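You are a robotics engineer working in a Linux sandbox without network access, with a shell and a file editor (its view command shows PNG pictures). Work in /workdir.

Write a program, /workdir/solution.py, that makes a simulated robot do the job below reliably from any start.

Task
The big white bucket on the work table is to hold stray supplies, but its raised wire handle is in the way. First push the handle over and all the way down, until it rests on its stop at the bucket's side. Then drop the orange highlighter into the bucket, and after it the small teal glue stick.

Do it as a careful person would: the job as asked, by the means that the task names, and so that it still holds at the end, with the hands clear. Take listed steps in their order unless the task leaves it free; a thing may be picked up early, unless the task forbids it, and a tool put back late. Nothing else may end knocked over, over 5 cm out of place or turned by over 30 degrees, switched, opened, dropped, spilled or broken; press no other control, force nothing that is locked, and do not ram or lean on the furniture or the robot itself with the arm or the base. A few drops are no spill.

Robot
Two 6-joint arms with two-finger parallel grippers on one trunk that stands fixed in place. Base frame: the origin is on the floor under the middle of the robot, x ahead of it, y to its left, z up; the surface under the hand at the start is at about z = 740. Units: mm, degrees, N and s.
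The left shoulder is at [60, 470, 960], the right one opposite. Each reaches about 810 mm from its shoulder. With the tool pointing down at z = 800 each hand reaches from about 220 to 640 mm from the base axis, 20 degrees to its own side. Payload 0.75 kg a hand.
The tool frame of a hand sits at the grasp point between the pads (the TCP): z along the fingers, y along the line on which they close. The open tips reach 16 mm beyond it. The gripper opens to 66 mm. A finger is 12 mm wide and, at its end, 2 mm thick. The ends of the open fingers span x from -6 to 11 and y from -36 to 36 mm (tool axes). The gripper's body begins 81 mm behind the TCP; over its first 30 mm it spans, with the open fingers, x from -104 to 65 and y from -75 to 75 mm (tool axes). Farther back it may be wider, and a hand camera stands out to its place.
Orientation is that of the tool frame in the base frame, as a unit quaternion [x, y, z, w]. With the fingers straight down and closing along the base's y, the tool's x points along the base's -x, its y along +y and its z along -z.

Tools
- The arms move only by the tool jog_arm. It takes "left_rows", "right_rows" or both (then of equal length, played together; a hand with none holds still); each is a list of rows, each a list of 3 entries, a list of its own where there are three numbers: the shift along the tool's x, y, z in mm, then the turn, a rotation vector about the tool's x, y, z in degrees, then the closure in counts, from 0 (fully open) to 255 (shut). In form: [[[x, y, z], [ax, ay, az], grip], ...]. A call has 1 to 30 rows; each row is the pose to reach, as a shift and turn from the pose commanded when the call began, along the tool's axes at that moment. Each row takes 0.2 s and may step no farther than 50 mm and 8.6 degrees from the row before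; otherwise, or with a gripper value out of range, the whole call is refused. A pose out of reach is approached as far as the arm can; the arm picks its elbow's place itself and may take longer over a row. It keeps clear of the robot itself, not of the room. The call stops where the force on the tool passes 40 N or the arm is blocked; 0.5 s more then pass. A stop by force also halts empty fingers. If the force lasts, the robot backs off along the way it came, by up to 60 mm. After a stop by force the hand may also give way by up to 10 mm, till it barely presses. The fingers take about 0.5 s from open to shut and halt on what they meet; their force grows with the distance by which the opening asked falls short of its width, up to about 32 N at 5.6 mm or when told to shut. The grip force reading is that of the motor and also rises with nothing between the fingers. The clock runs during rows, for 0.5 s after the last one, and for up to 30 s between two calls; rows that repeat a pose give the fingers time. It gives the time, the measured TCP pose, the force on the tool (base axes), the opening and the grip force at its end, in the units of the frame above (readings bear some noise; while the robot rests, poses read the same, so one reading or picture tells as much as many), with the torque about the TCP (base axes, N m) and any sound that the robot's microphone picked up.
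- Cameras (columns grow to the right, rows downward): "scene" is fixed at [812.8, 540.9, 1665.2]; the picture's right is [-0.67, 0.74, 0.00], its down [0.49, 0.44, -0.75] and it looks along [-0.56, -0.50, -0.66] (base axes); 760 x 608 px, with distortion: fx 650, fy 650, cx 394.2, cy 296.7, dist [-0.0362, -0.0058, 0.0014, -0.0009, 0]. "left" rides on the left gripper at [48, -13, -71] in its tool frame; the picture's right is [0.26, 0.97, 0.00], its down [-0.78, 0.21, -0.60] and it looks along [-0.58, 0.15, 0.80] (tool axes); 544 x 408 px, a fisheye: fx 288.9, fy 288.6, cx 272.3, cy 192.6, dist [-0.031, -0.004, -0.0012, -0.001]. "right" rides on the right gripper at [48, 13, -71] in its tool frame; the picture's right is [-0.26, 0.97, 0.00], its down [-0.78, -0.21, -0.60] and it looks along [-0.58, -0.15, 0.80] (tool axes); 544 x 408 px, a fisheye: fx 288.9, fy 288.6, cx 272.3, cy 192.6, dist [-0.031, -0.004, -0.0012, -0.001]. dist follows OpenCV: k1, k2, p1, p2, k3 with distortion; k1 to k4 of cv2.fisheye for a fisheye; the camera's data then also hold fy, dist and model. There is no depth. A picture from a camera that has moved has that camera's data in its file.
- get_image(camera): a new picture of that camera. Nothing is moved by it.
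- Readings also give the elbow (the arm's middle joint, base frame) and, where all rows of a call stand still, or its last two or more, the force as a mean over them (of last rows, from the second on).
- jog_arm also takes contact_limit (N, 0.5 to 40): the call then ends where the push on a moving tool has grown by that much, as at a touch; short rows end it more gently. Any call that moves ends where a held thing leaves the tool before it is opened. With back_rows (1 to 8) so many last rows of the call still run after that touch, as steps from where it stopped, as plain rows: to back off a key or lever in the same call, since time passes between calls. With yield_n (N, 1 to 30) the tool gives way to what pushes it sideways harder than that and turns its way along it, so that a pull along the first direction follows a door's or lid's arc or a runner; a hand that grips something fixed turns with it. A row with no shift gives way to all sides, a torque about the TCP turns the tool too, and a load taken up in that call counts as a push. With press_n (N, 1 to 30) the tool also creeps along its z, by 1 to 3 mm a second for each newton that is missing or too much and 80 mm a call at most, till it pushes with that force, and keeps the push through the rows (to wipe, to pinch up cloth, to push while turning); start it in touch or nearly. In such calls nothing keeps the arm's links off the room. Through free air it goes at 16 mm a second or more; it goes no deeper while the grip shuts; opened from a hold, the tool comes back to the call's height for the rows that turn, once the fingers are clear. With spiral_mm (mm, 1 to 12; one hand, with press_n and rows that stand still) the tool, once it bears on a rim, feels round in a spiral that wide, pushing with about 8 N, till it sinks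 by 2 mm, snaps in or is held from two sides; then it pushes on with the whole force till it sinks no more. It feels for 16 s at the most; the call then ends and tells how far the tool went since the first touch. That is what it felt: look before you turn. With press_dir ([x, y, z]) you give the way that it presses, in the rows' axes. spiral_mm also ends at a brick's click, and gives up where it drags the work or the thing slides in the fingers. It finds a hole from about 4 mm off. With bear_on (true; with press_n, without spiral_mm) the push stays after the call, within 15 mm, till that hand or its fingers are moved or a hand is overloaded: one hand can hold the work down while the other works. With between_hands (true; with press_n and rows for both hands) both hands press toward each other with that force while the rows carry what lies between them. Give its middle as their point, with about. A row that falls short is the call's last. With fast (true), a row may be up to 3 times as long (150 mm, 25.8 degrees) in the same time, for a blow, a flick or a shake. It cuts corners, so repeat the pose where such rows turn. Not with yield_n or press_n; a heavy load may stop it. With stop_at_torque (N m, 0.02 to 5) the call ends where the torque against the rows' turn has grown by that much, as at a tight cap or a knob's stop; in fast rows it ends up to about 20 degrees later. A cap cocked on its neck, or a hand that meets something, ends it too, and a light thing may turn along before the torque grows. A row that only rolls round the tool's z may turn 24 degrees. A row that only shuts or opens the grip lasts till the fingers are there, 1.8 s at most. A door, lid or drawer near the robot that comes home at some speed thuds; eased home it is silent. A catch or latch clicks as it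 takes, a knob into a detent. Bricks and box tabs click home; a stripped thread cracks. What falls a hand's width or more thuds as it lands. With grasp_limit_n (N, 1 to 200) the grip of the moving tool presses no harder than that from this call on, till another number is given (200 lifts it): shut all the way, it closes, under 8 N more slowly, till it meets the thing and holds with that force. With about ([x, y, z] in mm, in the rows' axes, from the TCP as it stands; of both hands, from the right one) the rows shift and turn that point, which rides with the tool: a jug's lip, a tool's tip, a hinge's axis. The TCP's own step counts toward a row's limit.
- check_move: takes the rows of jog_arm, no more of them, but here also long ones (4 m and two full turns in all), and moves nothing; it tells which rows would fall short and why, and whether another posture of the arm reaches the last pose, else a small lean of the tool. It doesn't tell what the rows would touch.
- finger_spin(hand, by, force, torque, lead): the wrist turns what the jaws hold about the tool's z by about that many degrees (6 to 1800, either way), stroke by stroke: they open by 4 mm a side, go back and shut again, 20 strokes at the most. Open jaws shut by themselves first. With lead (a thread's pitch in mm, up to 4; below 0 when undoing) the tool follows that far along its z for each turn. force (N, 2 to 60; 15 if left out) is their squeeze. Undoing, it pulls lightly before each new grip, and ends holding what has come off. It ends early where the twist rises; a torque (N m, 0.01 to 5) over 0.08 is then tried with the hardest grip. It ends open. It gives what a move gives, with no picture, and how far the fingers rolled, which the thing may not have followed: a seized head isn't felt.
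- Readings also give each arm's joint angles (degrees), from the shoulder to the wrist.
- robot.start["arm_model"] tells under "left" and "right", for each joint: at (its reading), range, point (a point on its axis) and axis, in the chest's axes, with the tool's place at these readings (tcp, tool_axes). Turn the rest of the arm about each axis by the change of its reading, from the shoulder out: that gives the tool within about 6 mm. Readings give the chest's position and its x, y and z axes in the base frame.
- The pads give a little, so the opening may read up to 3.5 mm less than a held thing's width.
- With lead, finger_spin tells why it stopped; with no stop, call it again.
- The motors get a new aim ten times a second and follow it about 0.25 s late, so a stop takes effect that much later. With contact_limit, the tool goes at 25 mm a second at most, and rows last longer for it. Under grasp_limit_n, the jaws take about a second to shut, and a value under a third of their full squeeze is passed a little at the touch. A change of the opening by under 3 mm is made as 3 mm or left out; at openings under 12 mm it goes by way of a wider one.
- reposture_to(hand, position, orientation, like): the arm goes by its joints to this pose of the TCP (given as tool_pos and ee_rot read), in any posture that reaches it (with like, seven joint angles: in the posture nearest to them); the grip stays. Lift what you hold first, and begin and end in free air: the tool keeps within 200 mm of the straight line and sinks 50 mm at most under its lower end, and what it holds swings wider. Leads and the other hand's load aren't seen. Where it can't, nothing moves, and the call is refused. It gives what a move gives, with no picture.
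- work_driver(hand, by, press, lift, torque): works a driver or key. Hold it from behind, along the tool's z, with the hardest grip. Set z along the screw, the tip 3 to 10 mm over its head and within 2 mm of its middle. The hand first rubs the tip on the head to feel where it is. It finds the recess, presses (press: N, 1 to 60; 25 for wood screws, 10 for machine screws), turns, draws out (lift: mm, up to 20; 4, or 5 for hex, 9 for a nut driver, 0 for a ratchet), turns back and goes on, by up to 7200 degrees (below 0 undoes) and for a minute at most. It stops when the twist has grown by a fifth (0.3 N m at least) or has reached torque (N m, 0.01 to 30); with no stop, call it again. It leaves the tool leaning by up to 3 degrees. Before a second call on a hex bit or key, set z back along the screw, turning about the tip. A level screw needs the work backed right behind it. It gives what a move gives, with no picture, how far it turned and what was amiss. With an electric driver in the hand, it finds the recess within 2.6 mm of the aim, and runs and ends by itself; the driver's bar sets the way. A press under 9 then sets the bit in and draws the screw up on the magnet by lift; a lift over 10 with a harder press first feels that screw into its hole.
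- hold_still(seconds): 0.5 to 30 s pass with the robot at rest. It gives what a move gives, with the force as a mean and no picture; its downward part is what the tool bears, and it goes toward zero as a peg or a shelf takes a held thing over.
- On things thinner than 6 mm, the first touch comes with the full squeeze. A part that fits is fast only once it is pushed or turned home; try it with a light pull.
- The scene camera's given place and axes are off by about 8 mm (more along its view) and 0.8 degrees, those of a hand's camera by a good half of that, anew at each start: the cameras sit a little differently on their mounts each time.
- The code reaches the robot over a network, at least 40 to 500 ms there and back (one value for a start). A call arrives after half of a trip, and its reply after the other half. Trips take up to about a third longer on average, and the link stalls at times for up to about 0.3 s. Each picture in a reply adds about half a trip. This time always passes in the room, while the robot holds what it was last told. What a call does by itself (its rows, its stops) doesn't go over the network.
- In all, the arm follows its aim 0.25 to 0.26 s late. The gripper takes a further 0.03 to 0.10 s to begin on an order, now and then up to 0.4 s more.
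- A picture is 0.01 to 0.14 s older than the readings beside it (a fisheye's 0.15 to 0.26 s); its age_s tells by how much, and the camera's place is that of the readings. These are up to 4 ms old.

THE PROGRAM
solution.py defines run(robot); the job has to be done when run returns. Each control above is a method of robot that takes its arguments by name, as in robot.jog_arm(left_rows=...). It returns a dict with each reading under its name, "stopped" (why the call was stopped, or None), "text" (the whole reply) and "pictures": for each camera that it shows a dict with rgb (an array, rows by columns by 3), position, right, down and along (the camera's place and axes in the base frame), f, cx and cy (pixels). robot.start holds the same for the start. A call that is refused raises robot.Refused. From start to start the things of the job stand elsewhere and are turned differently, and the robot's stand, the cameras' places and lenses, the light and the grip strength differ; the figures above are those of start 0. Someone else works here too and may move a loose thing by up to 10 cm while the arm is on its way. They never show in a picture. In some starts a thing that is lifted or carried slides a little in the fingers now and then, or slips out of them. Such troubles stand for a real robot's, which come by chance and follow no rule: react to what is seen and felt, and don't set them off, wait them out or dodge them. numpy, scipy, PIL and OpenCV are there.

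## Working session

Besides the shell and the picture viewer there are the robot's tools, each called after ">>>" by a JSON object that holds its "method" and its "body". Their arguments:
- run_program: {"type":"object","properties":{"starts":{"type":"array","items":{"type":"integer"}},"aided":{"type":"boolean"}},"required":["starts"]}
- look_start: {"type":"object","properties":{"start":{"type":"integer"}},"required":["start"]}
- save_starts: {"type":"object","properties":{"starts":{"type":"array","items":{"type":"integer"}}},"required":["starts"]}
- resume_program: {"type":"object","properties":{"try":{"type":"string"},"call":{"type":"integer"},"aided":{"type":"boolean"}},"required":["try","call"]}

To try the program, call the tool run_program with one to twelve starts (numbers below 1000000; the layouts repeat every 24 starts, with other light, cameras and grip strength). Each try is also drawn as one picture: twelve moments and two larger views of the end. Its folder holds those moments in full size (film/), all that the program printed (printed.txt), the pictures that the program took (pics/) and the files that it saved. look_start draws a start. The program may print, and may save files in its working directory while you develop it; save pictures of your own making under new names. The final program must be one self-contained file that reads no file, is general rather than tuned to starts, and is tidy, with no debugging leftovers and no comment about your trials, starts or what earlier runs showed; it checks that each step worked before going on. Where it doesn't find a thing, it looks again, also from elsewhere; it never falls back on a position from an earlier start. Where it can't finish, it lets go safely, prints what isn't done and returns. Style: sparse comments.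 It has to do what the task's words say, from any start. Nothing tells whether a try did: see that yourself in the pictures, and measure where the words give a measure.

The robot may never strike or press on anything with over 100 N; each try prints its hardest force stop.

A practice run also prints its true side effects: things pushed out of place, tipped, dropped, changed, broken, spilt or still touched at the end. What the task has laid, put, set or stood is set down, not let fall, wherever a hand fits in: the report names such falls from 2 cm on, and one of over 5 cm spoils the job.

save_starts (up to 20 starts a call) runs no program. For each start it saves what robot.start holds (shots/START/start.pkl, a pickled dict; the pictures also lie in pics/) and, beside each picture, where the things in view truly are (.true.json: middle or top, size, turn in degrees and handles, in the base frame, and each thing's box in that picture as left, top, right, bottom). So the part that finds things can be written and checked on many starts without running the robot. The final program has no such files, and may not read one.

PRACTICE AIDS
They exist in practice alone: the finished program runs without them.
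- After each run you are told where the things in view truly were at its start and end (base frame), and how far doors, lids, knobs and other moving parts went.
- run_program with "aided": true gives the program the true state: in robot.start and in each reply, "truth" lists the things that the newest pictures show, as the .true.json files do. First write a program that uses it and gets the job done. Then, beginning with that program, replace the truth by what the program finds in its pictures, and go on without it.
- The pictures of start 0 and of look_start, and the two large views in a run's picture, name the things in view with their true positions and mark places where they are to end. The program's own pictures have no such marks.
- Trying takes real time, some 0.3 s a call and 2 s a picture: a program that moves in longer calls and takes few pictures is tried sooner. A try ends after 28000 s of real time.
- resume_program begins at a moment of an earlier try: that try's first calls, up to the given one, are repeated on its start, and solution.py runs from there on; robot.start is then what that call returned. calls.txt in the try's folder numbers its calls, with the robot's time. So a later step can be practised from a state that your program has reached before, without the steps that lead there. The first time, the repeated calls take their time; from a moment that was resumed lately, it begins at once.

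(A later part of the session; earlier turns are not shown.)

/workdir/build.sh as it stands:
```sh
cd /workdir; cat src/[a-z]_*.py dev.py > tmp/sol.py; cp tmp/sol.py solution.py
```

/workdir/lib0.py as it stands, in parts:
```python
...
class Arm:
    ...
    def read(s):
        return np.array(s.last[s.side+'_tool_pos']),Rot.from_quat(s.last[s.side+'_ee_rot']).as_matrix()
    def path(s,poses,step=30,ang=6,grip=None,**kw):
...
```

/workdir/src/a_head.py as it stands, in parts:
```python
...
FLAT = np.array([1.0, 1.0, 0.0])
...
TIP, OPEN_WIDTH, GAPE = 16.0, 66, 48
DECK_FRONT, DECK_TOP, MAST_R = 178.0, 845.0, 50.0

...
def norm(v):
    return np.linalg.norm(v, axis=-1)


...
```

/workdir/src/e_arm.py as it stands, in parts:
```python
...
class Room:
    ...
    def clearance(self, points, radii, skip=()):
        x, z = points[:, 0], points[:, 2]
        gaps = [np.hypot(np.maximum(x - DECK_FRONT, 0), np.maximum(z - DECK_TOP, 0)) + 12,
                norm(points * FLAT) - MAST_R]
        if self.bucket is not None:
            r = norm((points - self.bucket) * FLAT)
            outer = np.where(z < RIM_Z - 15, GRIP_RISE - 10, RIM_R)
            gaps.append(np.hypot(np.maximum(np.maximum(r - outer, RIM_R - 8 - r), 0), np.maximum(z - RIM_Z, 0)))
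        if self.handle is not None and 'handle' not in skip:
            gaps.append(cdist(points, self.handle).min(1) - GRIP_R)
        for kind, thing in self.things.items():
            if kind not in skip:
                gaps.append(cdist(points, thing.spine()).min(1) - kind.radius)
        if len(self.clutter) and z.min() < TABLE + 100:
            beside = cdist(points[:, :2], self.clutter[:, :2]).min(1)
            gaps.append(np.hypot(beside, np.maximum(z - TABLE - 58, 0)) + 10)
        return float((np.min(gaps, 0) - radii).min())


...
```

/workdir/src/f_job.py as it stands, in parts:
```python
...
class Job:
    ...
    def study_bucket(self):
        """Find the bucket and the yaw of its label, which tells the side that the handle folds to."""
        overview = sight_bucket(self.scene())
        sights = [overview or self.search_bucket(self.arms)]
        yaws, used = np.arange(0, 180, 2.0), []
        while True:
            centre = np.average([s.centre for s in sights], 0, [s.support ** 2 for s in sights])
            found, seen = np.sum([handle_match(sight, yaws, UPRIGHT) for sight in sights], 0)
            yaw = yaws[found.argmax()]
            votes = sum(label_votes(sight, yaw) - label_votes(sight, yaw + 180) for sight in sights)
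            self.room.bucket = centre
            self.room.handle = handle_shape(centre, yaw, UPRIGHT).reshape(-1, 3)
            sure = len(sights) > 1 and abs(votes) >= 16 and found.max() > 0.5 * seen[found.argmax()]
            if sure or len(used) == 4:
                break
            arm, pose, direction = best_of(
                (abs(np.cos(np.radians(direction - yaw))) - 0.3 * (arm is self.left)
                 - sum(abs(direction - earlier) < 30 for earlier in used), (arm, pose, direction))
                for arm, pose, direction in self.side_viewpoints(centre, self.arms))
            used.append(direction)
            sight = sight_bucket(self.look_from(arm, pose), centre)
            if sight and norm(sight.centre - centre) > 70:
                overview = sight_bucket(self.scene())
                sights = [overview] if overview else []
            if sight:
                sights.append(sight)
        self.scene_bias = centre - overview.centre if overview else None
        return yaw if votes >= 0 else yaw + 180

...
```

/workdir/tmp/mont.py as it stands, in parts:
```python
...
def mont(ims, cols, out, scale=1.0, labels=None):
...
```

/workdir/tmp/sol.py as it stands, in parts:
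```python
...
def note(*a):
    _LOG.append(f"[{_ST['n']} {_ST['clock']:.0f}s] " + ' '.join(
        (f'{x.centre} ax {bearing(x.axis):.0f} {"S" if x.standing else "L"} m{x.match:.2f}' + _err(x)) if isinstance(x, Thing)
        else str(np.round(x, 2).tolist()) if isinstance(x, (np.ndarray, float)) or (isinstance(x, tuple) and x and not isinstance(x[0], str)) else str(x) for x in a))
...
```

View /workdir/runs/005_start0/film.png

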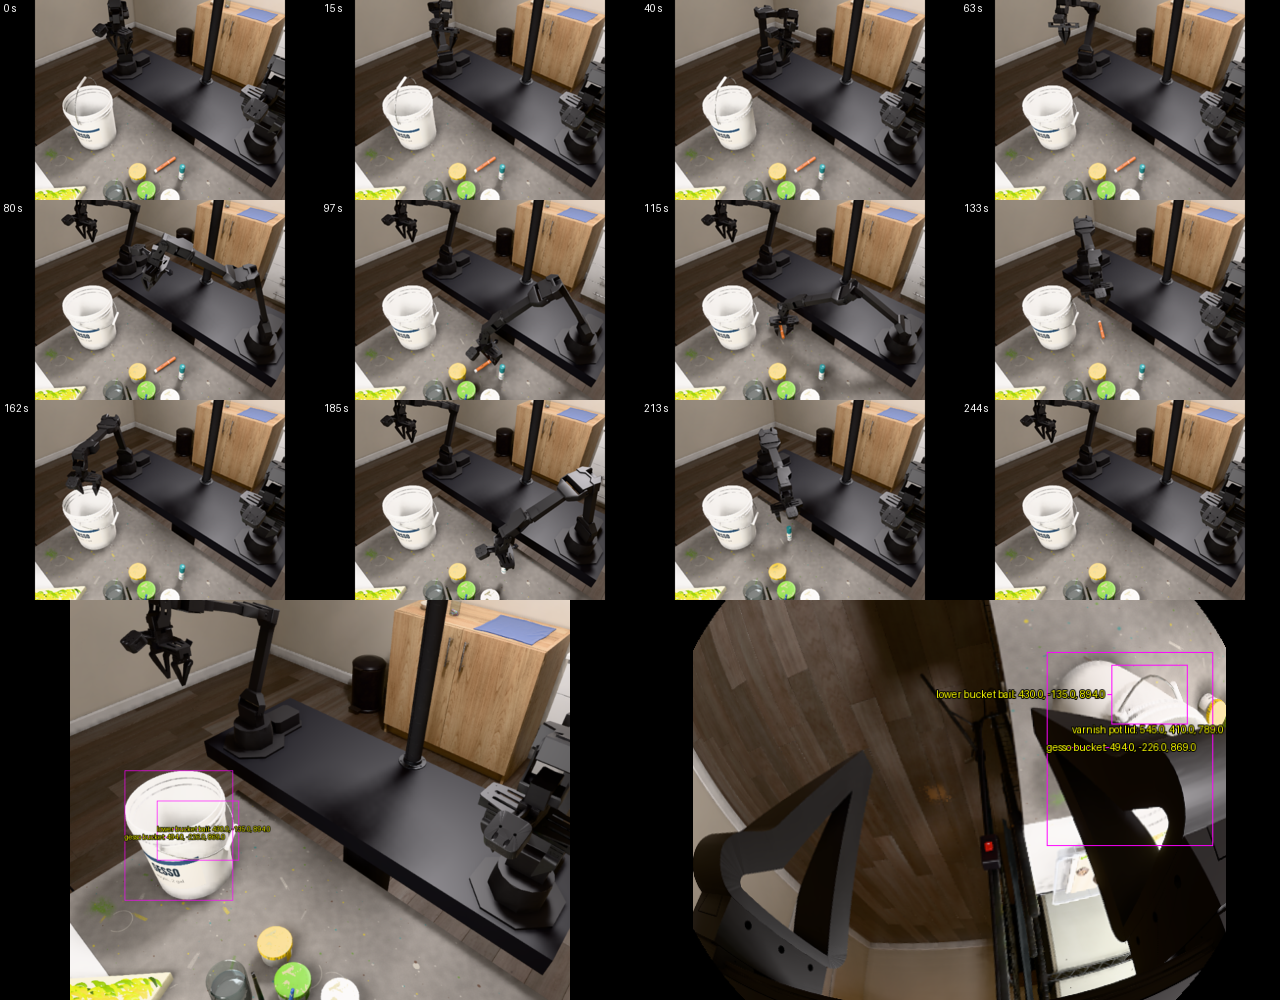

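```bash
cd /workdir; cat tmp/mont.py; cat > tmp/pics.py <<'E'
import sys, glob, cv2, os, numpy as np
sys.path.insert(0,'/workdir/tmp')
from mont import mont
run=sys.argv[1]; sel=sys.argv[2:] 
fs=sorted(glob.glob(f'/workdir/runs/{run}/pics/*.png'))
if sel and sel[0]=='hand': fs=[f for f in fs if 'scene' not in f]
elif sel and sel[0]=='scene': fs=[f for f in fs if 'scene' in f]
elif sel: fs=[f for f in fs if str(int(os.path.basename(f)[:3])) in sel]
ims=[cv2.resize(cv2.imread(f)[...,::-1],(544,408)) for f in fs]
n=len(ims); cols=2 if n<=4 else 3 if n<=9 else 4 if n<=16 else 5
mont(ims,cols,'/workdir/tmp/m.png',min(1,1600/(544*cols)),[os.path.basename(f)[:-4] for f in fs])
E
python tmp/pics.py 005_start0 hand
```

```text
import sys, pickle, numpy as np, cv2
def mont(ims, cols, out, scale=1.0, labels=None):
    ims=[cv2.resize(i,None,fx=scale,fy=scale,interpolation=cv2.INTER_AREA if scale<1 else cv2.INTER_CUBIC) for i in ims]
    h=max(i.shape[0] for i in ims); w=max(i.shape[1] for i in ims)
    rows=(len(ims)+cols-1)//cols
    M=np.zeros((rows*h,cols*w,3),np.uint8)
    for k,i in enumerate(ims):
        i=i.copy()
        if labels: cv2.putText(i,str(labels[k]),(5,22),0,0.7,(255,0,255),2)
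        M[(k//cols)*h:(k//cols)*h+i.shape[0],(k%cols)*w:(k%cols)*w+i.shape[1]]=i
    cv2.imwrite(out,M[...,::-1])
def load(i): return pickle.load(open(f'/workdir/shots/{i}/start.pkl','rb'))
```

View /workdir/tmp/m.png

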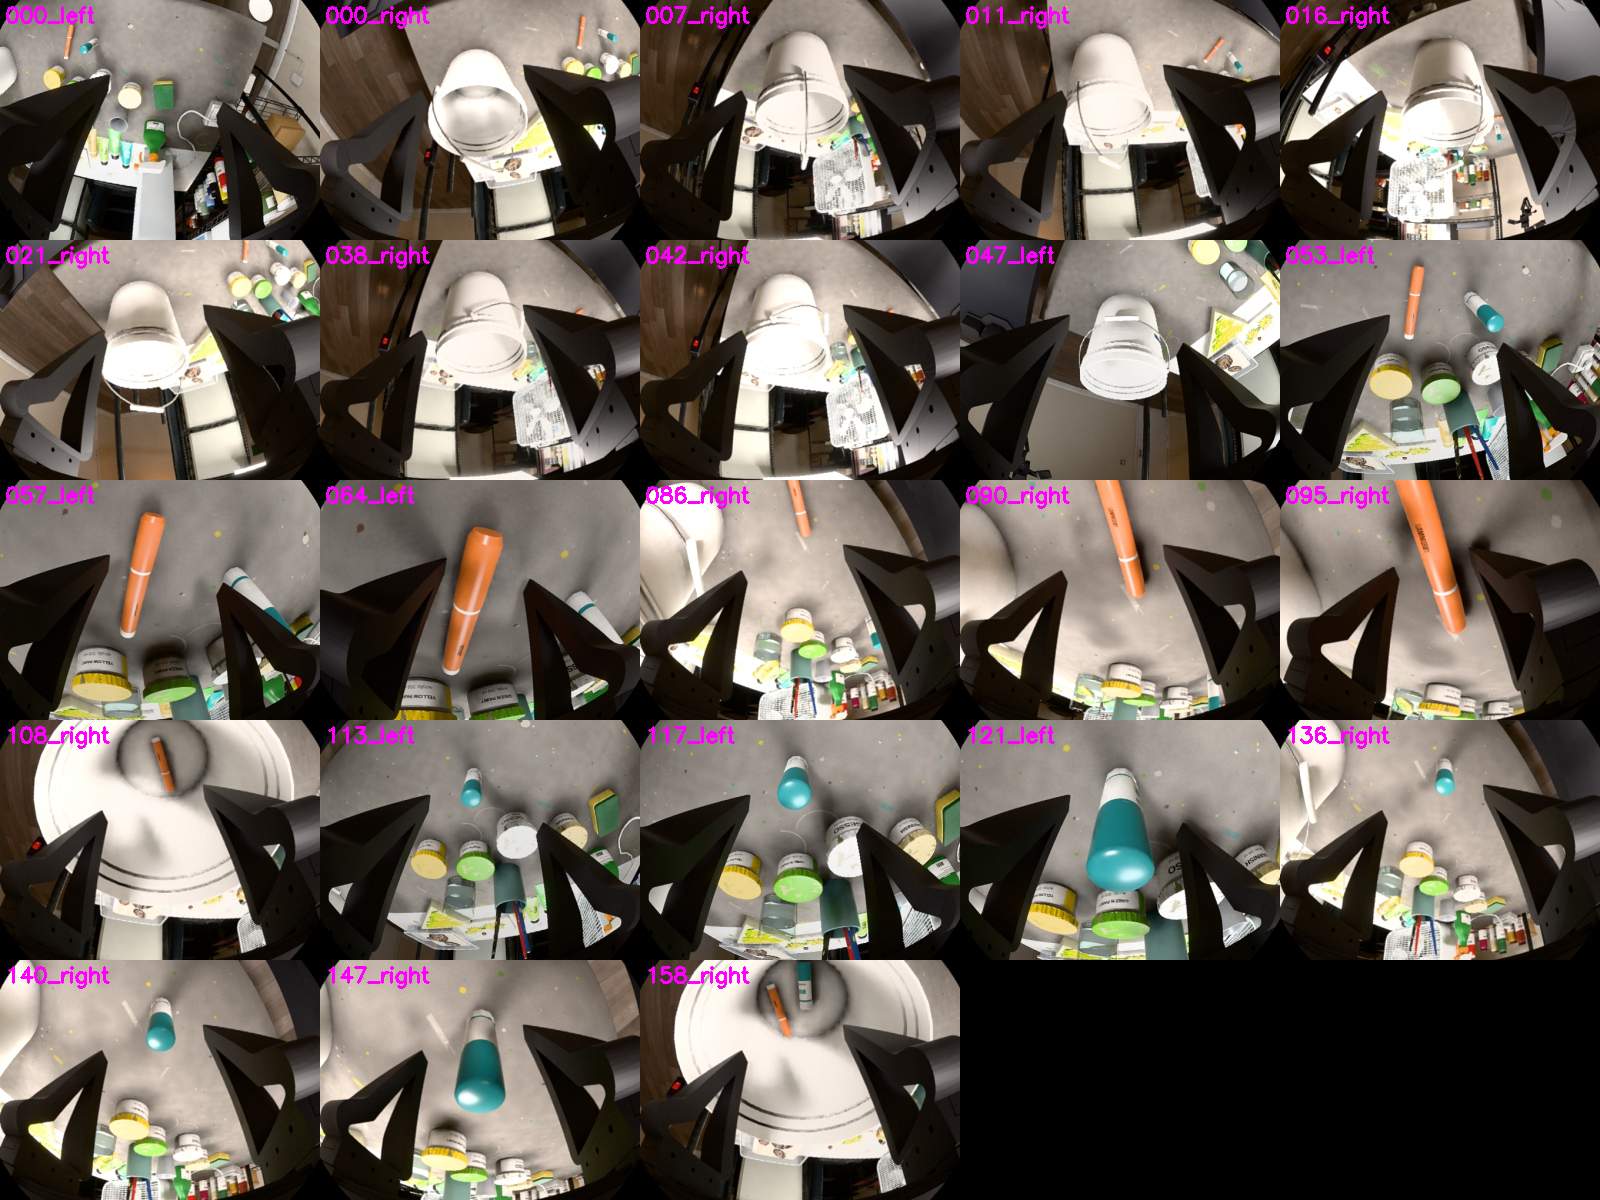

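```bash
cd /workdir; python - <<'E'
import re
p='src/f_job.py'; s=open(p).read()
s=s.replace("""            sure = len(sights) > 1""","""            note('study', centre, yaw, votes, found.max(), seen[found.argmax()], [round(s.support, 2) for s in sights])
            sure = len(sights) > 1""")
open(p,'w').write(s)
p='src/e_arm.py'; s=open(p).read()
s=s.replace("""        gaps = [np.hypot(np.maximum(x - DECK_FRONT, 0), np.maximum(z - DECK_TOP, 0)) + 12,
                norm(points * FLAT) - MAST_R]""","""        gaps = [np.hypot(np.maximum(x - DECK_FRONT, 0), np.maximum(z - DECK_TOP, 0)) + 12]""")
open(p,'w').write(s)
p='src/a_head.py'; s=open(p).read()
s=s.replace("DECK_FRONT, DECK_TOP, MAST_R = 178.0, 845.0, 50.0","DECK_FRONT, DECK_TOP = 178.0, 845.0")
open(p,'w').write(s)
E
sh build.sh
```

```text
(no output)
```

>>> {"method": "run_program", "body": {"starts": [1,2,7,12,17,18], "aided": true}}

```text
start 1: the program ran to its end; ended at 159 s after 86 calls; force stops 0; side effects: none; picture: runs/006_start1/film.png
truly, at the start (base frame, mm): lower bucket bail middle [514.0, -304.0, 1086.0], turned to 120.0 degrees (shut 0.0, open 120.0); highlighter middle [367.0, -115.0, 748.0], turned 38.0 degrees; gesso bucket middle [514.0, -304.0, 869.0], turned -81.0 degrees; glue stick middle [436.0, 45.0, 788.0], turned 20.0 degrees; jar lid middle [580.0, 815.0, 1140.0], turned 0.0 degrees
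truly, at the end (base frame, mm): lower bucket bail middle [404.0, -321.0, 894.0], turned to -0.0 degrees (shut 0.0, open 120.0); highlighter middle [475.0, -260.0, 752.0], turned 35.0 degrees; gesso bucket middle [515.0, -304.0, 869.0], turned -81.0 degrees; glue stick middle [559.0, -283.0, 757.0], turned 169.0 degrees
truly, parts that move: lower bucket bail turns from 0 (shut) to 120 (open) degrees: 120 at the start, -0 to 120 on the way, -0 at the end
the right arm has no clear way; looking again
the right arm has no clear way; looking again

start 2: the program ran to its end; ended at 225 s after 119 calls; force stops 0; side effects: none; picture: runs/006_start2/film.png
truly, at the start (base frame, mm): lower bucket bail middle [537.0, -175.0, 1086.0], turned to 120.0 degrees (shut 0.0, open 120.0); highlighter middle [304.0, 123.0, 748.0], turned -21.0 degrees; gesso bucket middle [537.0, -175.0, 869.0], turned -155.0 degrees; glue stick middle [336.0, 251.0, 788.0], turned 27.0 degrees
truly, at the end (base frame, mm): lower bucket bail middle [490.0, -75.0, 894.0], turned to -0.0 degrees (shut 0.0, open 120.0); gesso bucket middle [537.0, -176.0, 869.0], turned -155.0 degrees; glue stick middle [475.0, -182.0, 757.0], turned 14.0 degrees
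truly, parts that move: lower bucket bail turns from 0 (shut) to 120 (open) degrees: 120 at the start, -0 to 120 on the way, -0 at the end; softbox switch turns from -9 (shut) to 9 (open) degrees: 9 at the start, 9 to 9 on the way, 9 at the end

start 7: the program ran to its end; ended at 218 s after 132 calls; force stops 0; side effects: none; picture: runs/006_start7/film.png
truly, at the start (base frame, mm): lower bucket bail middle [462.0, -109.0, 1086.0], turned to 120.0 degrees (shut 0.0, open 120.0); highlighter middle [289.0, 159.0, 748.0], turned 14.0 degrees; gesso bucket middle [462.0, -109.0, 869.0], turned 130.0 degrees; glue stick middle [220.0, 245.0, 788.0], turned -80.0 degrees
truly, at the end (base frame, mm): lower bucket bail middle [547.0, -38.0, 894.0], turned to -0.0 degrees (shut 0.0, open 120.0); highlighter middle [213.0, 111.0, 749.0], turned 12.0 degrees; gesso bucket middle [462.0, -109.0, 869.0], turned 130.0 degrees; glue stick middle [220.0, 245.0, 788.0], turned -80.0 degrees; small spray bottle trigger middle [630.0, 524.0, 920.0], turned to -0.0 degrees (shut 0.0, open 20.0); gesso pot lid middle [460.0, 358.0, 789.0], turned -90.0 degrees; varnish pot lid middle [495.0, 460.0, 789.0], turned -90.0 degrees; gesso pot middle [460.0, 358.0, 766.0], turned -90.0 degrees; varnish pot middle [495.0, 460.0, 766.0], turned -90.0 degrees; wide brush middle [574.0, 328.0, 855.0], turned -130.0 degrees
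truly, parts that move: lower bucket bail turns from 0 (shut) to 120 (open) degrees: 120 at the start, -0 to 120 on the way, -0 at the end; small spray bottle trigger turns from 0 (shut) to 20 (open) degrees: -0 at the start, -0 to -0 on the way, -0 at the end
the orange highlighter slipped out of the fingers; looking again
the orange highlighter is not where it was seen; looking again
something keeps the fingers from the orange highlighter; looking again
something keeps the fingers from the orange highlighter; looking again
something keeps the fingers from the orange highlighter; looking again
something keeps the fingers from the orange highlighter; looking again
something keeps the fingers from the orange highlighter; looking again
something keeps the fingers from the orange highlighter; looking again
Not done: the highlighter, the glue stick

start 12: the program ran to its end; ended at 348 s after 215 calls; force stops 0; side effects: none; picture: runs/006_start12/film.png
truly, at the start (base frame, mm): lower bucket bail middle [449.0, -88.0, 1086.0], turned to 120.0 degrees (shut 0.0, open 120.0); highlighter middle [372.0, 160.0, 748.0], turned -59.0 degrees; gesso bucket middle [449.0, -88.0, 869.0], turned -23.0 degrees; glue stick middle [209.0, 269.0, 788.0], turned -16.0 degrees; small spray bottle trigger middle [630.0, 524.0, 920.0], turned to -0.0 degrees (shut 0.0, open 20.0); varnish pot lid middle [495.0, 460.0, 789.0], turned -90.0 degrees; gesso pot lid middle [460.0, 358.0, 789.0], turned -90.0 degrees
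truly, at the end (base frame, mm): lower bucket bail middle [406.0, -190.0, 894.0], turned to -0.0 degrees (shut 0.0, open 120.0); highlighter middle [475.0, -101.0, 752.0], turned -66.0 degrees; gesso bucket middle [449.0, -87.0, 869.0], turned -23.0 degrees; glue stick middle [209.0, 269.0, 788.0], turned -16.0 degrees; gesso pot lid middle [460.0, 358.0, 789.0], turned -90.0 degrees; varnish pot lid middle [495.0, 460.0, 789.0], turned -90.0 degrees; gesso pot middle [460.0, 358.0, 766.0], turned -90.0 degrees; varnish pot middle [495.0, 460.0, 766.0], turned -90.0 degrees; wide brush middle [574.0, 328.0, 855.0], turned -130.0 degrees
truly, parts that move: lower bucket bail turns from 0 (shut) to 120 (open) degrees: 120 at the start, -0 to 120 on the way, -0 at the end; small spray bottle trigger turns from 0 (shut) to 20 (open) degrees: -0 at the start, -0 to -0 on the way, -0 at the end
the orange highlighter is not where it was seen; looking again
something keeps the fingers from the teal glue stick; looking again
something keeps the fingers from the teal glue stick; looking again
something keeps the fingers from the teal glue stick; looking again
something keeps the fingers from the teal glue stick; looking again
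something keeps the fingers from the teal glue stick; looking again
something keeps the fingers from the teal glue stick; looking again
something keeps the fingers from the teal glue stick; looking again
something keeps the fingers from the teal glue stick; looking again
Not done: the glue stick

start 17: the program ran to its end; ended at 138 s after 56 calls; force stops 0; side effects: none; picture: runs/006_start17/film.png
truly, at the start (base frame, mm): lower bucket bail middle [565.0, -49.0, 1086.0], turned to 120.0 degrees (shut 0.0, open 120.0); highlighter middle [468.0, 166.0, 748.0], turned -49.0 degrees; gesso bucket middle [565.0, -49.0, 869.0], turned -83.0 degrees; glue stick middle [360.0, 341.0, 788.0], turned -79.0 degrees
truly, at the end (base frame, mm): lower bucket bail middle [565.0, -49.0, 1086.0], turned to 120.0 degrees (shut 0.0, open 120.0); highlighter middle [468.0, 166.0, 748.0], turned -49.0 degrees; gesso bucket middle [565.0, -49.0, 869.0], turned -83.0 degrees; glue stick middle [360.0, 341.0, 788.0], turned -79.0 degrees
truly, parts that move: lower bucket bail turns from 0 (shut) to 120 (open) degrees: 120 at the start, 120 to 120 on the way, 120 at the end
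the right arm has no clear way; looking again
the right arm has no clear way; looking again
the right arm has no clear way; looking again
the right arm has no clear way; looking again
Not done: folding the handle down, the highlighter, the glue stick

start 18: the program ran to its end; ended at 225 s after 139 calls; force stops 1, the hardest at 40 N; side effects: none; picture: runs/006_start18/film.png
truly, at the start (base frame, mm): lower bucket bail middle [579.0, -166.0, 1086.0], turned to 120.0 degrees (shut 0.0, open 120.0); highlighter middle [322.0, 102.0, 748.0], turned 172.0 degrees; gesso bucket middle [579.0, -166.0, 869.0], turned 110.0 degrees; glue stick middle [485.0, 182.0, 788.0], turned -148.0 degrees
truly, at the end (base frame, mm): lower bucket bail middle [683.0, -128.0, 894.0], turned to -0.0 degrees (shut 0.0, open 120.0); gesso bucket middle [578.0, -166.0, 869.0], turned 110.0 degrees; glue stick middle [567.0, -167.0, 757.0], turned -67.0 degrees
truly, parts that move: lower bucket bail turns from 0 (shut) to 120 (open) degrees: 120 at the start, -0 to 120 on the way, -0 at the end; small spray bottle trigger turns from 0 (shut) to 20 (open) degrees: -0 at the start, -0 to -0 on the way, -0 at the end
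the orange highlighter is not where it was seen; looking again
the orange highlighter is not where it was seen; looking again
the orange highlighter is not where it was seen; looking again
the orange highlighter is not where it was seen; looking again
the orange highlighter is not where it was seen; looking again
```

```bash
cd /workdir; for i in 1 2 7; do echo == $i; grep -v -e angles -e dropped runs/006_start$i/log.txt | cut -c1-190; done
```

```text
== 1
[2 0s] study [513.61, -291.11, 0.0] 100.0 14 43.53 48.0 [0.53]
[6 8s] study [518.41, -306.12, 0.0] 98.0 39 79.93 95.0 [0.53, 0.82]
[6 8s] push right [518.41, -306.12, 0.0] 98.0 [567.93, -299.16, 1076.0] 10.83
[9 16s] PRINT the right arm has no clear way; looking again
[10 16s] study [514.22, -291.52, 0.0] 100.0 14 35.97 48.0 [0.57]
[14 28s] study [519.23, -305.84, 0.0] 98.0 39 70.97 95.0 [0.57, 0.83]
[14 28s] push right [519.23, -305.84, 0.0] 98.0 [568.75, -298.88, 1076.0] 10.83
[17 36s] PRINT the right arm has no clear way; looking again
[18 36s] study [514.18, -291.55, 0.0] 100.0 14 36.6 48.0 [0.58]
[22 47s] study [519.23, -305.61, 0.0] 100.0 40 71.85 95.0 [0.58, 0.82]
[22 47s] push right [519.23, -305.61, 0.0] 100.0 [588.17, -293.46, 1076.0] 6.67
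[41 82s] found [357.7 -95.1 748.5] ax -142 L m0.95 err [-9.3 19.9  0.5]
[45 94s] resight orange highlighter [ 377.3 -115.9  748.5] ax -141 L m0.90 err [10.3 -0.9  0.5]
[45 94s] grasp right [39.15, 0.0, 0.0, 0.0] 0
[48 98s] resight orange highlighter [ 374.7 -112.9  748.5] ax -140 L m0.87 err [7.7 2.1 0.5]
[51 102s] down [374.68, -112.87, 756.0] [375.3, -112.5, 757.2] [-6.6, -8.7, 7.0]
[53 103s] resight orange highlighter [ 373.1 -111.   748.5] ax -140 L m0.84 err [6.1 4.  0.5]
[53 103s] offset [0.88, 2.44, 1.09]
[54 105s] width 14.4
[59 116s] TEXT heard: thud
[59 116s] floor 1.0
[64 120s] found [422.8  64.3 788.5] ax 0 S m0.88 err [-13.2  19.3   0.5]
[67 127s] resight teal glue stick [442.3  47.3 788.5] ax 0 S m0.84 err [6.3 2.3 0.5]
[67 127s] grasp right [53.52, 20.0, 0.0, 0.0] 123
[70 130s] resight teal glue stick [440.9  47.2 788.5] ax 0 S m0.80 err [4.9 2.2 0.5]
[72 134s] down [440.93, 47.23, 812.0] [441.5, 47.3, 811.5] [2.2, 2.0, 5.6]
[74 135s] resight teal glue stick [433.1  43.  788.5] ax 0 S m0.64 err [-2.9 -2.   0.5]
[74 135s] offset [7.52, 4.35, -3.62]
[75 137s] width 23.2
[81 151s] TEXT heard: thud
[81 151s] floor 1.0
[86 159s] cpu 8.55
== 2
[2 0s] study [537.7, -171.47, 0.0] 22.0 2 42.45 48.0 [0.68]
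[5 6s] study [537.7, -171.47, 0.0] 22.0 2 42.45 48.0 [0.68]
[8 12s] study [534.55, -168.36, 0.0] 28.0 21 77.52 95.0 [0.68, 0.59]
[8 12s] push right [534.55, -168.36, 0.0] 28.0 [576.8, -247.83, 1076.0] 56.44
[24 46s] found [312.  130.7 748.5] ax 158 L m0.93 err [8.  7.7 0.5]
[27 54s] resight orange highlighter [308.5 130.5 748.5] ax 161 L m0.87 err [4.5 7.5 0.5]
[27 54s] grasp left [340.75, 0.0, 0.0, 0.0] 15
[31 59s] resight orange highlighter [311.1 125.8 748.5] ax 160 L m0.90 err [7.1 2.8 0.5]
[34 64s] down [311.08, 125.84, 756.0] [312.0, 127.4, 756.0] [-12.3, 17.7, 11.9]
[36 66s] resight orange highlighter [316.1 123.7 748.5] ax 160 L m0.86 err [12.1  0.7  0.5]
[36 66s] offset [-4.93, -1.82, -0.03]
[37 68s] width 14.5
[42 79s] set down [286.64, -37.8, 755.9] [286.5, -37.5, 755.5] [0.2, 0.6, 9.4]
[48 94s] found [279.8 -30.8 748.5] ax -169 L m0.92 err [ 2.8 11.2  0.5]
[51 102s] resight orange highlighter [281.3 -33.2 748.5] ax -166 L m0.90 err [4.3 8.8 0.5]
[51 102s] grasp right [14.38, 0.0, 0.0, 0.0] 33
[54 106s] resight orange highlighter [338.2 -51.3 748.5] ax -170 L m0.92 err [10.2  6.7  0.5]
[57 110s] resight orange highlighter [337.4 -54.6 748.5] ax -170 L m0.94 err [9.4 3.4 0.5]
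[60 116s] down [337.44, -54.58, 756.0] [339.0, -52.5, 757.3] [9.7, 12.5, 8.7]
[62 117s] resight orange highlighter [340.1 -55.  748.5] ax -170 L m0.95 err [12.1  3.   0.5]
[62 117s] offset [-0.6, -2.57, 1.32]
[63 119s] width 14.6
[68 130s] TEXT heard: thud
[68 130s] floor 0.96
[77 145s] found [331.4 261.1 788.5] ax 0 S m0.76 err [-4.6 10.1  0.5]
[80 149s] resight teal glue stick [333.7 258.9 788.5] ax 0 S m0.83 err [-2.3  7.9  0.5]
[80 149s] grasp left [-37.65, 0.0, 0.0, 0.0] 10
[83 152s] resight teal glue stick [334.  256.4 788.5] ax 0 S m0.68 err [-2.   5.4  0.5]
[85 157s] down [334.01, 256.44, 812.0] [333.6, 255.8, 810.7] [2.3, -1.1, 6.3]
[87 158s] resight teal glue stick [339.  254.2 788.5] ax 0 S m0.68 err [3.  3.2 0.5]
[87 158s] offset [-5.7, 2.1, -1.57]
[88 161s] width 23.2
[93 172s] set down [285.84, -35.9, 810.0] [286.6, -37.2, 809.8] [5.0, -8.4, 9.4]
[97 183s] found [288.3 -36.1 788.5] ax 0 S m0.90 err [ 1.3 10.9  0.5]
[100 190s] resight teal glue stick [286.3 -36.3 788.5] ax 0 S m0.78 err [-0.7 10.7  0.5]
[100 190s] grasp right [62.44, 0.0, 0.0, 0.0] 0
[104 195s] resight teal glue stick [289.8 -38.5 788.5] ax 0 S m0.69 err [2.8 8.5 0.5]
[106 199s] down [289.79, -38.47, 812.0] [289.1, -39.3, 810.1] [3.0, 7.1, 4.6]
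[108 200s] resight teal glue stick [289.5 -40.  788.5] ax 0 S m0.87 err [2.5 7.  0.5]
[108 200s] offset [-0.13, -0.46, -2.6]
[109 203s] width 23.3
[114 215s] TEXT heard: thud
[114 215s] floor 0.96
[119 225s] cpu 8.12
== 7
[2 0s] study [475.71, -106.34, 0.0] 130.0 -26 45.0 48.0 [0.83]
[6 15s] study [469.7, -106.55, 0.0] 130.0 -40 81.87 95.0 [0.83, 0.52]
[6 15s] push right [469.7, -106.55, 0.0] 310.0 [400.76, -164.41, 1076.0] 61.85
[23 49s] found [308.1 178.  748.5] ax -166 L m0.88 err [19.1 19.   0.5]
[26 56s] resight orange highlighter [305.6 165.4 748.5] ax -170 L m0.89 err [16.6  6.4  0.5]
[26 56s] grasp left [10.07, 0.0, 0.0, 18.0] 19
[30 62s] resight orange highlighter [305.8 164.2 748.5] ax -171 L m0.89 err [16.8  5.2  0.5]
[33 67s] down [323.6, 166.95, 756.0] [323.7, 169.7, 755.9] [-9.7, 12.8, 11.1]
[35 68s] resight orange highlighter [306.  162.7 748.5] ax -171 L m0.90 err [17.   3.7  0.5]
[35 68s] offset [0.53, -4.13, -0.08]
[36 70s] width 15.7
[37 72s] STOPPED stopped in row 6 (left hand): the held thing left the tool; the commanded pose is now the measured one
[37 72s] PRINT the orange highlighter slipped out of the fingers; looking again
[40 76s] found [304.4 185.8 748.5] ax -167 L m0.87 err [20.4 18.8 -0.5]
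[44 82s] resight orange highlighter [299.4 172.5 748.5] ax -170 L m0.91 err [15.4  5.5 -0.5]
[44 82s] grasp left [9.7, 0.0, 0.0, 18.0] 21
[48 87s] resight orange highlighter None
[48 87s] PRINT the orange highlighter is not where it was seen; looking again
[51 91s] found [237.3 131.1 748.5] ax -169 L m0.85 err [24.3 20.1 -0.5]
[57 109s] resight orange highlighter [239.  122.5 748.5] ax -169 L m0.50 err [26.  11.5 -0.5]
[57 109s] grasp right [11.4, 12.0, -10.0, 0.0] 0
[60 113s] resight orange highlighter [239.5 120.2 748.5] ax -169 L m0.81 err [26.5  9.2 -0.5]
[62 117s] TEXT right hand out of reach, approached as far as the arm can: row 4 (row 4: the arm would meet the robot's body; short by 6.0 mm and 0.0 degrees)
[63 118s] TEXT right hand out of reach, approached as far as the arm can: row 1 (row 1: the arm would meet the robot's body; short by 10.0 mm and 1.0 degrees)
[63 118s] down [239.5, 120.23, 761.66] [238.5, 122.7, 780.4] [-1.0, 0.5, 9.4]
[63 118s] PRINT something keeps the fingers from the orange highlighter; looking again
[65 120s] found [236.7 131.6 748.5] ax -169 L m0.87 err [23.7 20.6 -0.5]
[69 126s] resight orange highlighter [238.6 122.  748.5] ax -169 L m0.49 err [25.6 11.  -0.5]
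[69 126s] grasp right [11.1, 12.0, -10.0, 0.0] 20
[74 131s] resight orange highlighter [238.9 120.  748.5] ax -169 L m0.80 err [25.9  9.  -0.5]
[76 135s] TEXT right hand out of reach, approached as far as the arm can: row 6 (row 6: the arm would meet the robot's body; short by 9.0 mm and 0.0 degrees)
[77 136s] TEXT right hand out of reach, approached as far as the arm can: row 1 (row 1: the arm would meet the robot's body; short by 9.0 mm and 0.0 degrees)
[77 136s] down [238.95, 120.03, 761.66] [239.1, 123.8, 779.8] [0.3, 3.9, 8.7]
[77 136s] PRINT something keeps the fingers from the orange highlighter; looking again
[79 139s] found [236.7 131.5 748.5] ax -169 L m0.86 err [23.7 20.5 -0.5]
[83 144s] resight orange highlighter [238.6 121.8 748.5] ax -169 L m0.48 err [25.6 10.8 -0.5]
[83 144s] grasp right [11.3, 12.0, -10.0, 0.0] 7
[86 148s] resight orange highlighter [239.  120.  748.5] ax -169 L m0.81 err [26.   9.  -0.5]
[88 151s] TEXT right hand out of reach, approached as far as the arm can: row 4 (row 4: the arm would meet the robot's body; short by 5.0 mm and 0.0 degrees)
[89 152s] TEXT right hand out of reach, approached as far as the arm can: row 1 (row 1: the arm would meet the robot's body; short by 10.0 mm and 0.0 degrees)
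[89 152s] down [238.99, 119.98, 761.66] [238.6, 121.9, 779.6] [-1.4, -3.3, 9.7]
[89 152s] PRINT something keeps the fingers from the orange highlighter; looking again
[91 155s] found [236.7 131.6 748.5] ax -169 L m0.86 err [23.7 20.6 -0.5]
[95 160s] resight orange highlighter [238.6 121.9 748.5] ax -169 L m0.49 err [25.6 10.9 -0.5]
[95 160s] grasp right [11.31, 12.0, -10.0, 0.0] 5
[100 166s] resight orange highlighter [239.  119.9 748.5] ax -169 L m0.80 err [26.   8.9 -0.5]
[102 170s] TEXT right hand out of reach, approached as far as the arm can: row 6 (row 6: the arm would meet the robot's body; short by 8.0 mm and 0.0 degrees)
[103 171s] TEXT right hand out of reach, approached as far as the arm can: row 1 (row 1: the arm would meet the robot's body; short by 9.0 mm and 0.0 degrees)
[103 171s] down [239.01, 119.87, 761.66] [237.8, 123.1, 779.7] [1.4, 2.3, 9.2]
[103 171s] PRINT something keeps the fingers from the orange highlighter; looking again
[105 173s] found [236.7 131.6 748.5] ax -169 L m0.85 err [23.7 20.6 -0.5]
[109 178s] resight orange highlighter [238.6 121.8 748.5] ax -169 L m0.47 err [25.6 10.8 -0.5]
[109 178s] grasp right [11.3, 12.0, -10.0, 0.0] 34
[112 182s] resight orange highlighter [239.  119.9 748.5] ax -169 L m0.81 err [26.   8.9 -0.5]
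[114 186s] TEXT right hand out of reach, approached as far as the arm can: row 4 (row 4: the arm would meet the robot's body; short by 3.0 mm and 0.0 degrees)
[115 187s] TEXT right hand out of reach, approached as far as the arm can: row 1 (row 1: the arm would meet the robot's body; short by 10.0 mm and 0.0 degrees)
[115 187s] down [239.01, 119.87, 761.66] [238.1, 121.1, 779.5] [-3.8, -16.1, 9.9]
[115 187s] PRINT something keeps the fingers from the orange highlighter; looking again
[117 189s] found [236.7 131.5 748.5] ax -169 L m0.86 err [23.7 20.5 -0.5]
[121 195s] resight orange highlighter [238.6 122.1 748.5] ax -169 L m0.48 err [25.6 11.1 -0.5]
[121 195s] grasp right [11.39, 12.0, -10.0, 0.0] 23
[125 199s] resight orange highlighter [239.  120.  748.5] ax -169 L m0.81 err [26.   9.  -0.5]
[127 203s] TEXT right hand out of reach, approached as far as the arm can: row 5 (row 5: the arm would meet the robot's body; short by 10.0 mm and 0.0 degrees)
[128 204s] TEXT right hand out of reach, approached as far as the arm can: row 1 (row 1: the arm would meet the robot's body; short by 9.0 mm and 0.0 degrees)
[128 204s] down [239.0, 119.99, 761.66] [239.0, 122.8, 779.9] [-2.5, -10.9, 10.3]
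[128 204s] PRINT something keeps the fingers from the orange highlighter; looking again
[129 207s] PRINT Not done: the highlighter, the glue stick
[132 218s] cpu 7.05
```

```bash
cd /workdir; for i in 12 17 18; do echo == $i; grep -v -e angles -e dropped runs/006_start$i/log.txt | cut -c1-190 | head -60; done
```

```text
== 12
[2 0s] study [457.18, -99.61, 0.0] 156.0 1 40.0 48.0 [0.73]
[6 6s] study [457.18, -99.61, 0.0] 156.0 1 40.0 48.0 [0.73]
[9 12s] study [457.18, -99.61, 0.0] 156.0 1 40.0 48.0 [0.73]
[13 22s] study [457.42, -84.87, 0.0] 158.0 49 73.86 95.0 [0.73, 0.78]
[13 22s] push left [457.42, -84.87, 0.0] 158.0 [491.14, -1.43, 1076.0] 62.84
[30 58s] found [374.5 163.7 748.5] ax 124 L m0.42 err [2.5 3.7 0.5]
[33 63s] resight orange highlighter [375.6 154.8 748.5] ax 124 L m0.83 err [ 3.6 -5.2  0.5]
[33 63s] grasp left [304.48, 0.0, 0.0, -36.0] 123
[37 67s] resight orange highlighter None
[37 67s] PRINT the orange highlighter is not where it was seen; looking again
[40 71s] found [397.5 212.  748.5] ax 123 L m0.74 err [ 15.5 -21.    0.5]
[44 76s] resight orange highlighter [384.1 225.4 748.5] ax 127 L m0.83 err [ 2.1 -7.6  0.5]
[44 76s] grasp left [307.28, 0.0, 0.0, 0.0] 223
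[48 81s] resight orange highlighter [392.9 227.6 748.5] ax 128 L m0.82 err [10.9 -5.4  0.5]
[52 84s] resight orange highlighter [394.2 224.3 748.5] ax 127 L m0.85 err [12.2 -8.7  0.5]
[54 87s] down [394.22, 224.32, 756.0] [394.0, 226.7, 757.1] [-8.1, 4.9, 5.8]
[56 88s] resight orange highlighter [399.2 222.3 748.5] ax 128 L m0.79 err [ 17.2 -10.7   0.5]
[56 88s] offset [-6.58, 1.37, 0.86]
[57 91s] width 15.2
[62 102s] TEXT heard: thud
[62 102s] floor 0.96
[68 116s] found [229.2 248.7 788.5] ax 0 S m0.83 err [ 20.2 -20.3   0.5]
[72 128s] resight teal glue stick [190.2 267.3 788.5] ax 0 S m0.70 err [-18.8  -1.7   0.5]
[72 128s] grasp left [-57.3, 0.0, 0.0, 0.0] 0
[76 137s] resight teal glue stick [217.9 270.8 788.5] ax 0 S m0.61 err [8.9 1.8 0.5]
[80 140s] resight teal glue stick [214.  267.7 788.5] ax 0 S m0.63 err [ 5.  -1.3  0.5]
[81 143s] TEXT left hand out of reach, approached as far as the arm can: row 8 (row 8: the arm would meet the robot's body; short by 9.0 mm and 0.0 degrees)
[82 144s] TEXT left hand out of reach, approached as far as the arm can: row 1 (row 1: the arm would meet the robot's body; short by 8.0 mm and 0.0 degrees)
[82 144s] down [214.0, 267.67, 812.0] [219.3, 265.5, 836.4] [1.5, 0.4, 6.8]
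[82 144s] PRINT something keeps the fingers from the teal glue stick; looking again
[85 147s] found [229.5 248.7 788.5] ax 0 S m0.83 err [ 20.5 -20.3   0.5]
[89 156s] resight teal glue stick [191.  267.6 788.5] ax 0 S m0.72 err [-18.   -1.4   0.5]
[89 156s] grasp left [-57.1, 0.0, 0.0, 0.0] 0
[93 164s] resight teal glue stick [218.9 270.  788.5] ax 0 S m0.56 err [9.9 1.  0.5]
[98 168s] resight teal glue stick [214.2 267.3 788.5] ax 0 S m0.63 err [ 5.2 -1.7  0.5]
[99 170s] TEXT left hand out of reach, approached as far as the arm can: row 6 (row 6: the arm would meet the robot's body; short by 6.0 mm and 0.0 degrees)
[100 171s] TEXT left hand out of reach, approached as far as the arm can: row 1 (row 1: the arm would meet the robot's body; short by 9.0 mm and 0.0 degrees)
[100 171s] down [214.16, 267.33, 812.0] [216.8, 268.1, 841.6] [0.9, 0.6, 6.3]
[100 171s] PRINT something keeps the fingers from the teal glue stick; looking again
[103 174s] found [229.5 248.7 788.5] ax 0 S m0.83 err [ 20.5 -20.3   0.5]
[107 183s] resight teal glue stick [191.  267.5 788.5] ax 0 S m0.70 err [-18.   -1.5   0.5]
[107 183s] grasp left [-57.1, 0.0, 0.0, 0.0] 0
[112 192s] resight teal glue stick [216.7 270.6 788.5] ax 0 S m0.61 err [7.7 1.6 0.5]
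[117 196s] resight teal glue stick [214.6 267.7 788.5] ax 0 S m0.63 err [ 5.6 -1.3  0.5]
[118 198s] TEXT left hand out of reach, approached as far as the arm can: row 6 (row 6: the arm would meet the robot's body; short by 8.0 mm and 0.0 degrees)
[119 199s] TEXT left hand out of reach, approached as far as the arm can: row 1 (row 1: the arm would meet the robot's body; short by 11.0 mm and 0.0 degrees)
[119 199s] down [214.6, 267.72, 812.0] [215.2, 271.2, 844.1] [1.7, 0.6, 7.1]
[119 199s] PRINT something keeps the fingers from the teal glue stick; looking again
[122 202s] found [229.5 248.7 788.5] ax 0 S m0.83 err [ 20.5 -20.3   0.5]
[126 211s] resight teal glue stick [191.  267.6 788.5] ax 0 S m0.69 err [-18.   -1.4   0.5]
[126 211s] grasp left [-57.1, 0.0, 0.0, 0.0] 0
[130 219s] resight teal glue stick [218.3 270.5 788.5] ax 0 S m0.57 err [9.3 1.5 0.5]
[133 222s] resight teal glue stick [213.8 268.  788.5] ax 0 S m0.63 err [ 4.8 -1.   0.5]
[134 224s] TEXT left hand out of reach, approached as far as the arm can: row 8 (row 8: the arm would meet the robot's body; short by 7.0 mm and 0.0 degrees)
[135 225s] TEXT left hand out of reach, approached as far as the arm can: row 1 (row 1: the arm would meet the robot's body; short by 9.0 mm and 0.0 degrees)
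[135 225s] down [213.81, 267.99, 812.0] [218.0, 264.8, 838.4] [0.5, -0.3, 6.3]
[135 225s] PRINT something keeps the fingers from the teal glue stick; looking again
[138 228s] found [229.4 248.6 788.5] ax 0 S m0.83 err [ 20.4 -20.4   0.5]
[142 237s] resight teal glue stick [190.9 267.3 788.5] ax 0 S m0.70 err [-18.1  -1.7   0.5]
[142 237s] grasp left [-57.16, 0.0, 0.0, 0.0] 0
== 17
[2 0s] study [564.75, -54.24, 0.0] 96.0 18 35.45 48.0 [0.62]
[6 12s] study [572.79, -55.98, 0.0] 96.0 40 66.46 95.0 [0.62, 0.54]
[6 12s] push right [572.79, -55.98, 0.0] 96.0 [622.52, -50.75, 1076.0] 8.93
[10 22s] PRINT the right arm has no clear way; looking again
[19 41s] study [571.32, -52.17, 0.0] 96.0 30 42.5 47.0 [0.82]
[23 52s] study [575.64, -54.56, 0.0] 96.0 52 75.11 94.0 [0.82, 0.59]
[23 52s] push right [575.64, -54.56, 0.0] 96.0 [625.37, -49.34, 1076.0] 8.93
[26 62s] PRINT the right arm has no clear way; looking again
[35 81s] study [570.85, -52.6, 0.0] 96.0 30 42.54 47.0 [0.83]
[39 91s] study [575.03, -54.39, 0.0] 96.0 52 74.65 94.0 [0.83, 0.57]
[39 91s] push right [575.03, -54.39, 0.0] 96.0 [624.75, -49.17, 1076.0] 8.93
[42 102s] PRINT the right arm has no clear way; looking again
[47 111s] study [575.23, -59.42, 0.0] 98.0 14 29.1 41.0 [0.49]
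[50 117s] study [579.88, -57.43, 0.0] 92.0 39 59.8 88.0 [0.49, 0.61]
[50 117s] push right [579.88, -57.43, 0.0] 92.0 [629.85, -55.68, 1076.0] 8.43
[53 128s] PRINT the right arm has no clear way; looking again
[53 128s] PRINT Not done: folding the handle down, the highlighter, the glue stick
[56 138s] cpu 6.4
== 18
[6 8s] study [593.41, -181.02, 0.0] 128.0 -6 32.26 48.0 [0.42]
[9 17s] study [579.6, -169.73, 0.0] 116.0 -19 60.4 95.0 [0.42, 0.66]
[9 17s] push right [579.6, -169.73, 0.0] 296.0 [498.7, -209.18, 1076.0] 63.04
[15 33s] STOPPED stopped in row 3 (right hand): the force on the tool passed its limit at 40 N (the readings are from after the stop); the commanded pose is now the measured one
[15 33s] TEXT stops so far: 1, the hardest at 40 N
[16 37s] TEXT stops so far: 1, the hardest at 40 N
[17 40s] TEXT stops so far: 1, the hardest at 40 N
[18 41s] TEXT stops so far: 1, the hardest at 40 N
[20 43s] TEXT stops so far: 1, the hardest at 40 N
[21 44s] TEXT stops so far: 1, the hardest at 40 N
[23 47s] TEXT stops so far: 1, the hardest at 40 N
[24 52s] TEXT stops so far: 1, the hardest at 40 N
[25 53s] TEXT stops so far: 1, the hardest at 40 N
[29 57s] TEXT stops so far: 1, the hardest at 40 N
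[30 58s] TEXT stops so far: 1, the hardest at 40 N
[31 58s] found [309.3 114.9 748.5] ax 175 L m0.83 err [-12.7  12.9   0.5]
[32 62s] TEXT stops so far: 1, the hardest at 40 N
[33 63s] TEXT stops so far: 1, the hardest at 40 N
[34 63s] resight orange highlighter [319.7 112.4 748.5] ax 175 L m0.88 err [-2.3 10.4  0.5]
[34 63s] grasp left [354.87, 0.0, 0.0, 0.0] 30
[35 65s] TEXT stops so far: 1, the hardest at 40 N
[36 66s] TEXT stops so far: 1, the hardest at 40 N
[37 66s] resight orange highlighter [324.2 106.6 748.5] ax 175 L m0.93 err [2.2 4.6 0.5]
[38 68s] TEXT stops so far: 1, the hardest at 40 N
[39 70s] TEXT stops so far: 1, the hardest at 40 N
[40 70s] TEXT stops so far: 1, the hardest at 40 N
[40 70s] down [324.24, 106.58, 756.0] [323.8, 107.9, 755.1] [-13.6, 19.2, 11.9]
[41 72s] TEXT stops so far: 1, the hardest at 40 N
[42 72s] resight orange highlighter [327.  105.7 748.5] ax 175 L m0.92 err [5.  3.7 0.5]
[42 72s] offset [-2.68, -1.11, -0.45]
[43 74s] TEXT stops so far: 1, the hardest at 40 N
[43 74s] width 14.8
[44 75s] TEXT stops so far: 1, the hardest at 40 N
[46 80s] TEXT stops so far: 1, the hardest at 40 N
[47 82s] TEXT stops so far: 1, the hardest at 40 N
[48 84s] TEXT stops so far: 1, the hardest at 40 N
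[48 84s] set down [348.45, -21.14, 755.2] [348.3, -21.9, 756.3] [4.1, -6.4, 6.0]
[49 85s] TEXT stops so far: 1, the hardest at 40 N
[50 87s] TEXT stops so far: 1, the hardest at 40 N
[51 94s] TEXT stops so far: 1, the hardest at 40 N
[52 96s] TEXT stops so far: 1, the hardest at 40 N
[53 98s] TEXT stops so far: 1, the hardest at 40 N
[54 98s] found [361.1 -28.9 748.5] ax -104 L m0.69 err [18.1 -0.9 -0.5]
[55 104s] TEXT stops so far: 1, the hardest at 40 N
[56 104s] TEXT stops so far: 1, the hardest at 40 N
[57 104s] resight orange highlighter None
[57 104s] PRINT the orange highlighter is not where it was seen; looking again
[58 104s] found [361.4 -28.5 748.5] ax -104 L m0.70 err [18.4 -0.5 -0.5]
[59 106s] TEXT stops so far: 1, the hardest at 40 N
[60 107s] TEXT stops so far: 1, the hardest at 40 N
[61 107s] resight orange highlighter None
[61 107s] PRINT the orange highlighter is not where it was seen; looking again
[62 107s] found [361.2 -28.5 748.5] ax -104 L m0.72 err [18.2 -0.5 -0.5]
[63 108s] TEXT stops so far: 1, the hardest at 40 N
[64 110s] TEXT stops so far: 1, the hardest at 40 N
[65 110s] resight orange highlighter None
[65 110s] PRINT the orange highlighter is not where it was seen; looking again
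[66 110s] found [361.4 -28.5 748.5] ax -104 L m0.71 err [18.4 -0.5 -0.5]
[67 111s] TEXT stops so far: 1, the hardest at 40 N
[68 112s] TEXT stops so far: 1, the hardest at 40 N
```

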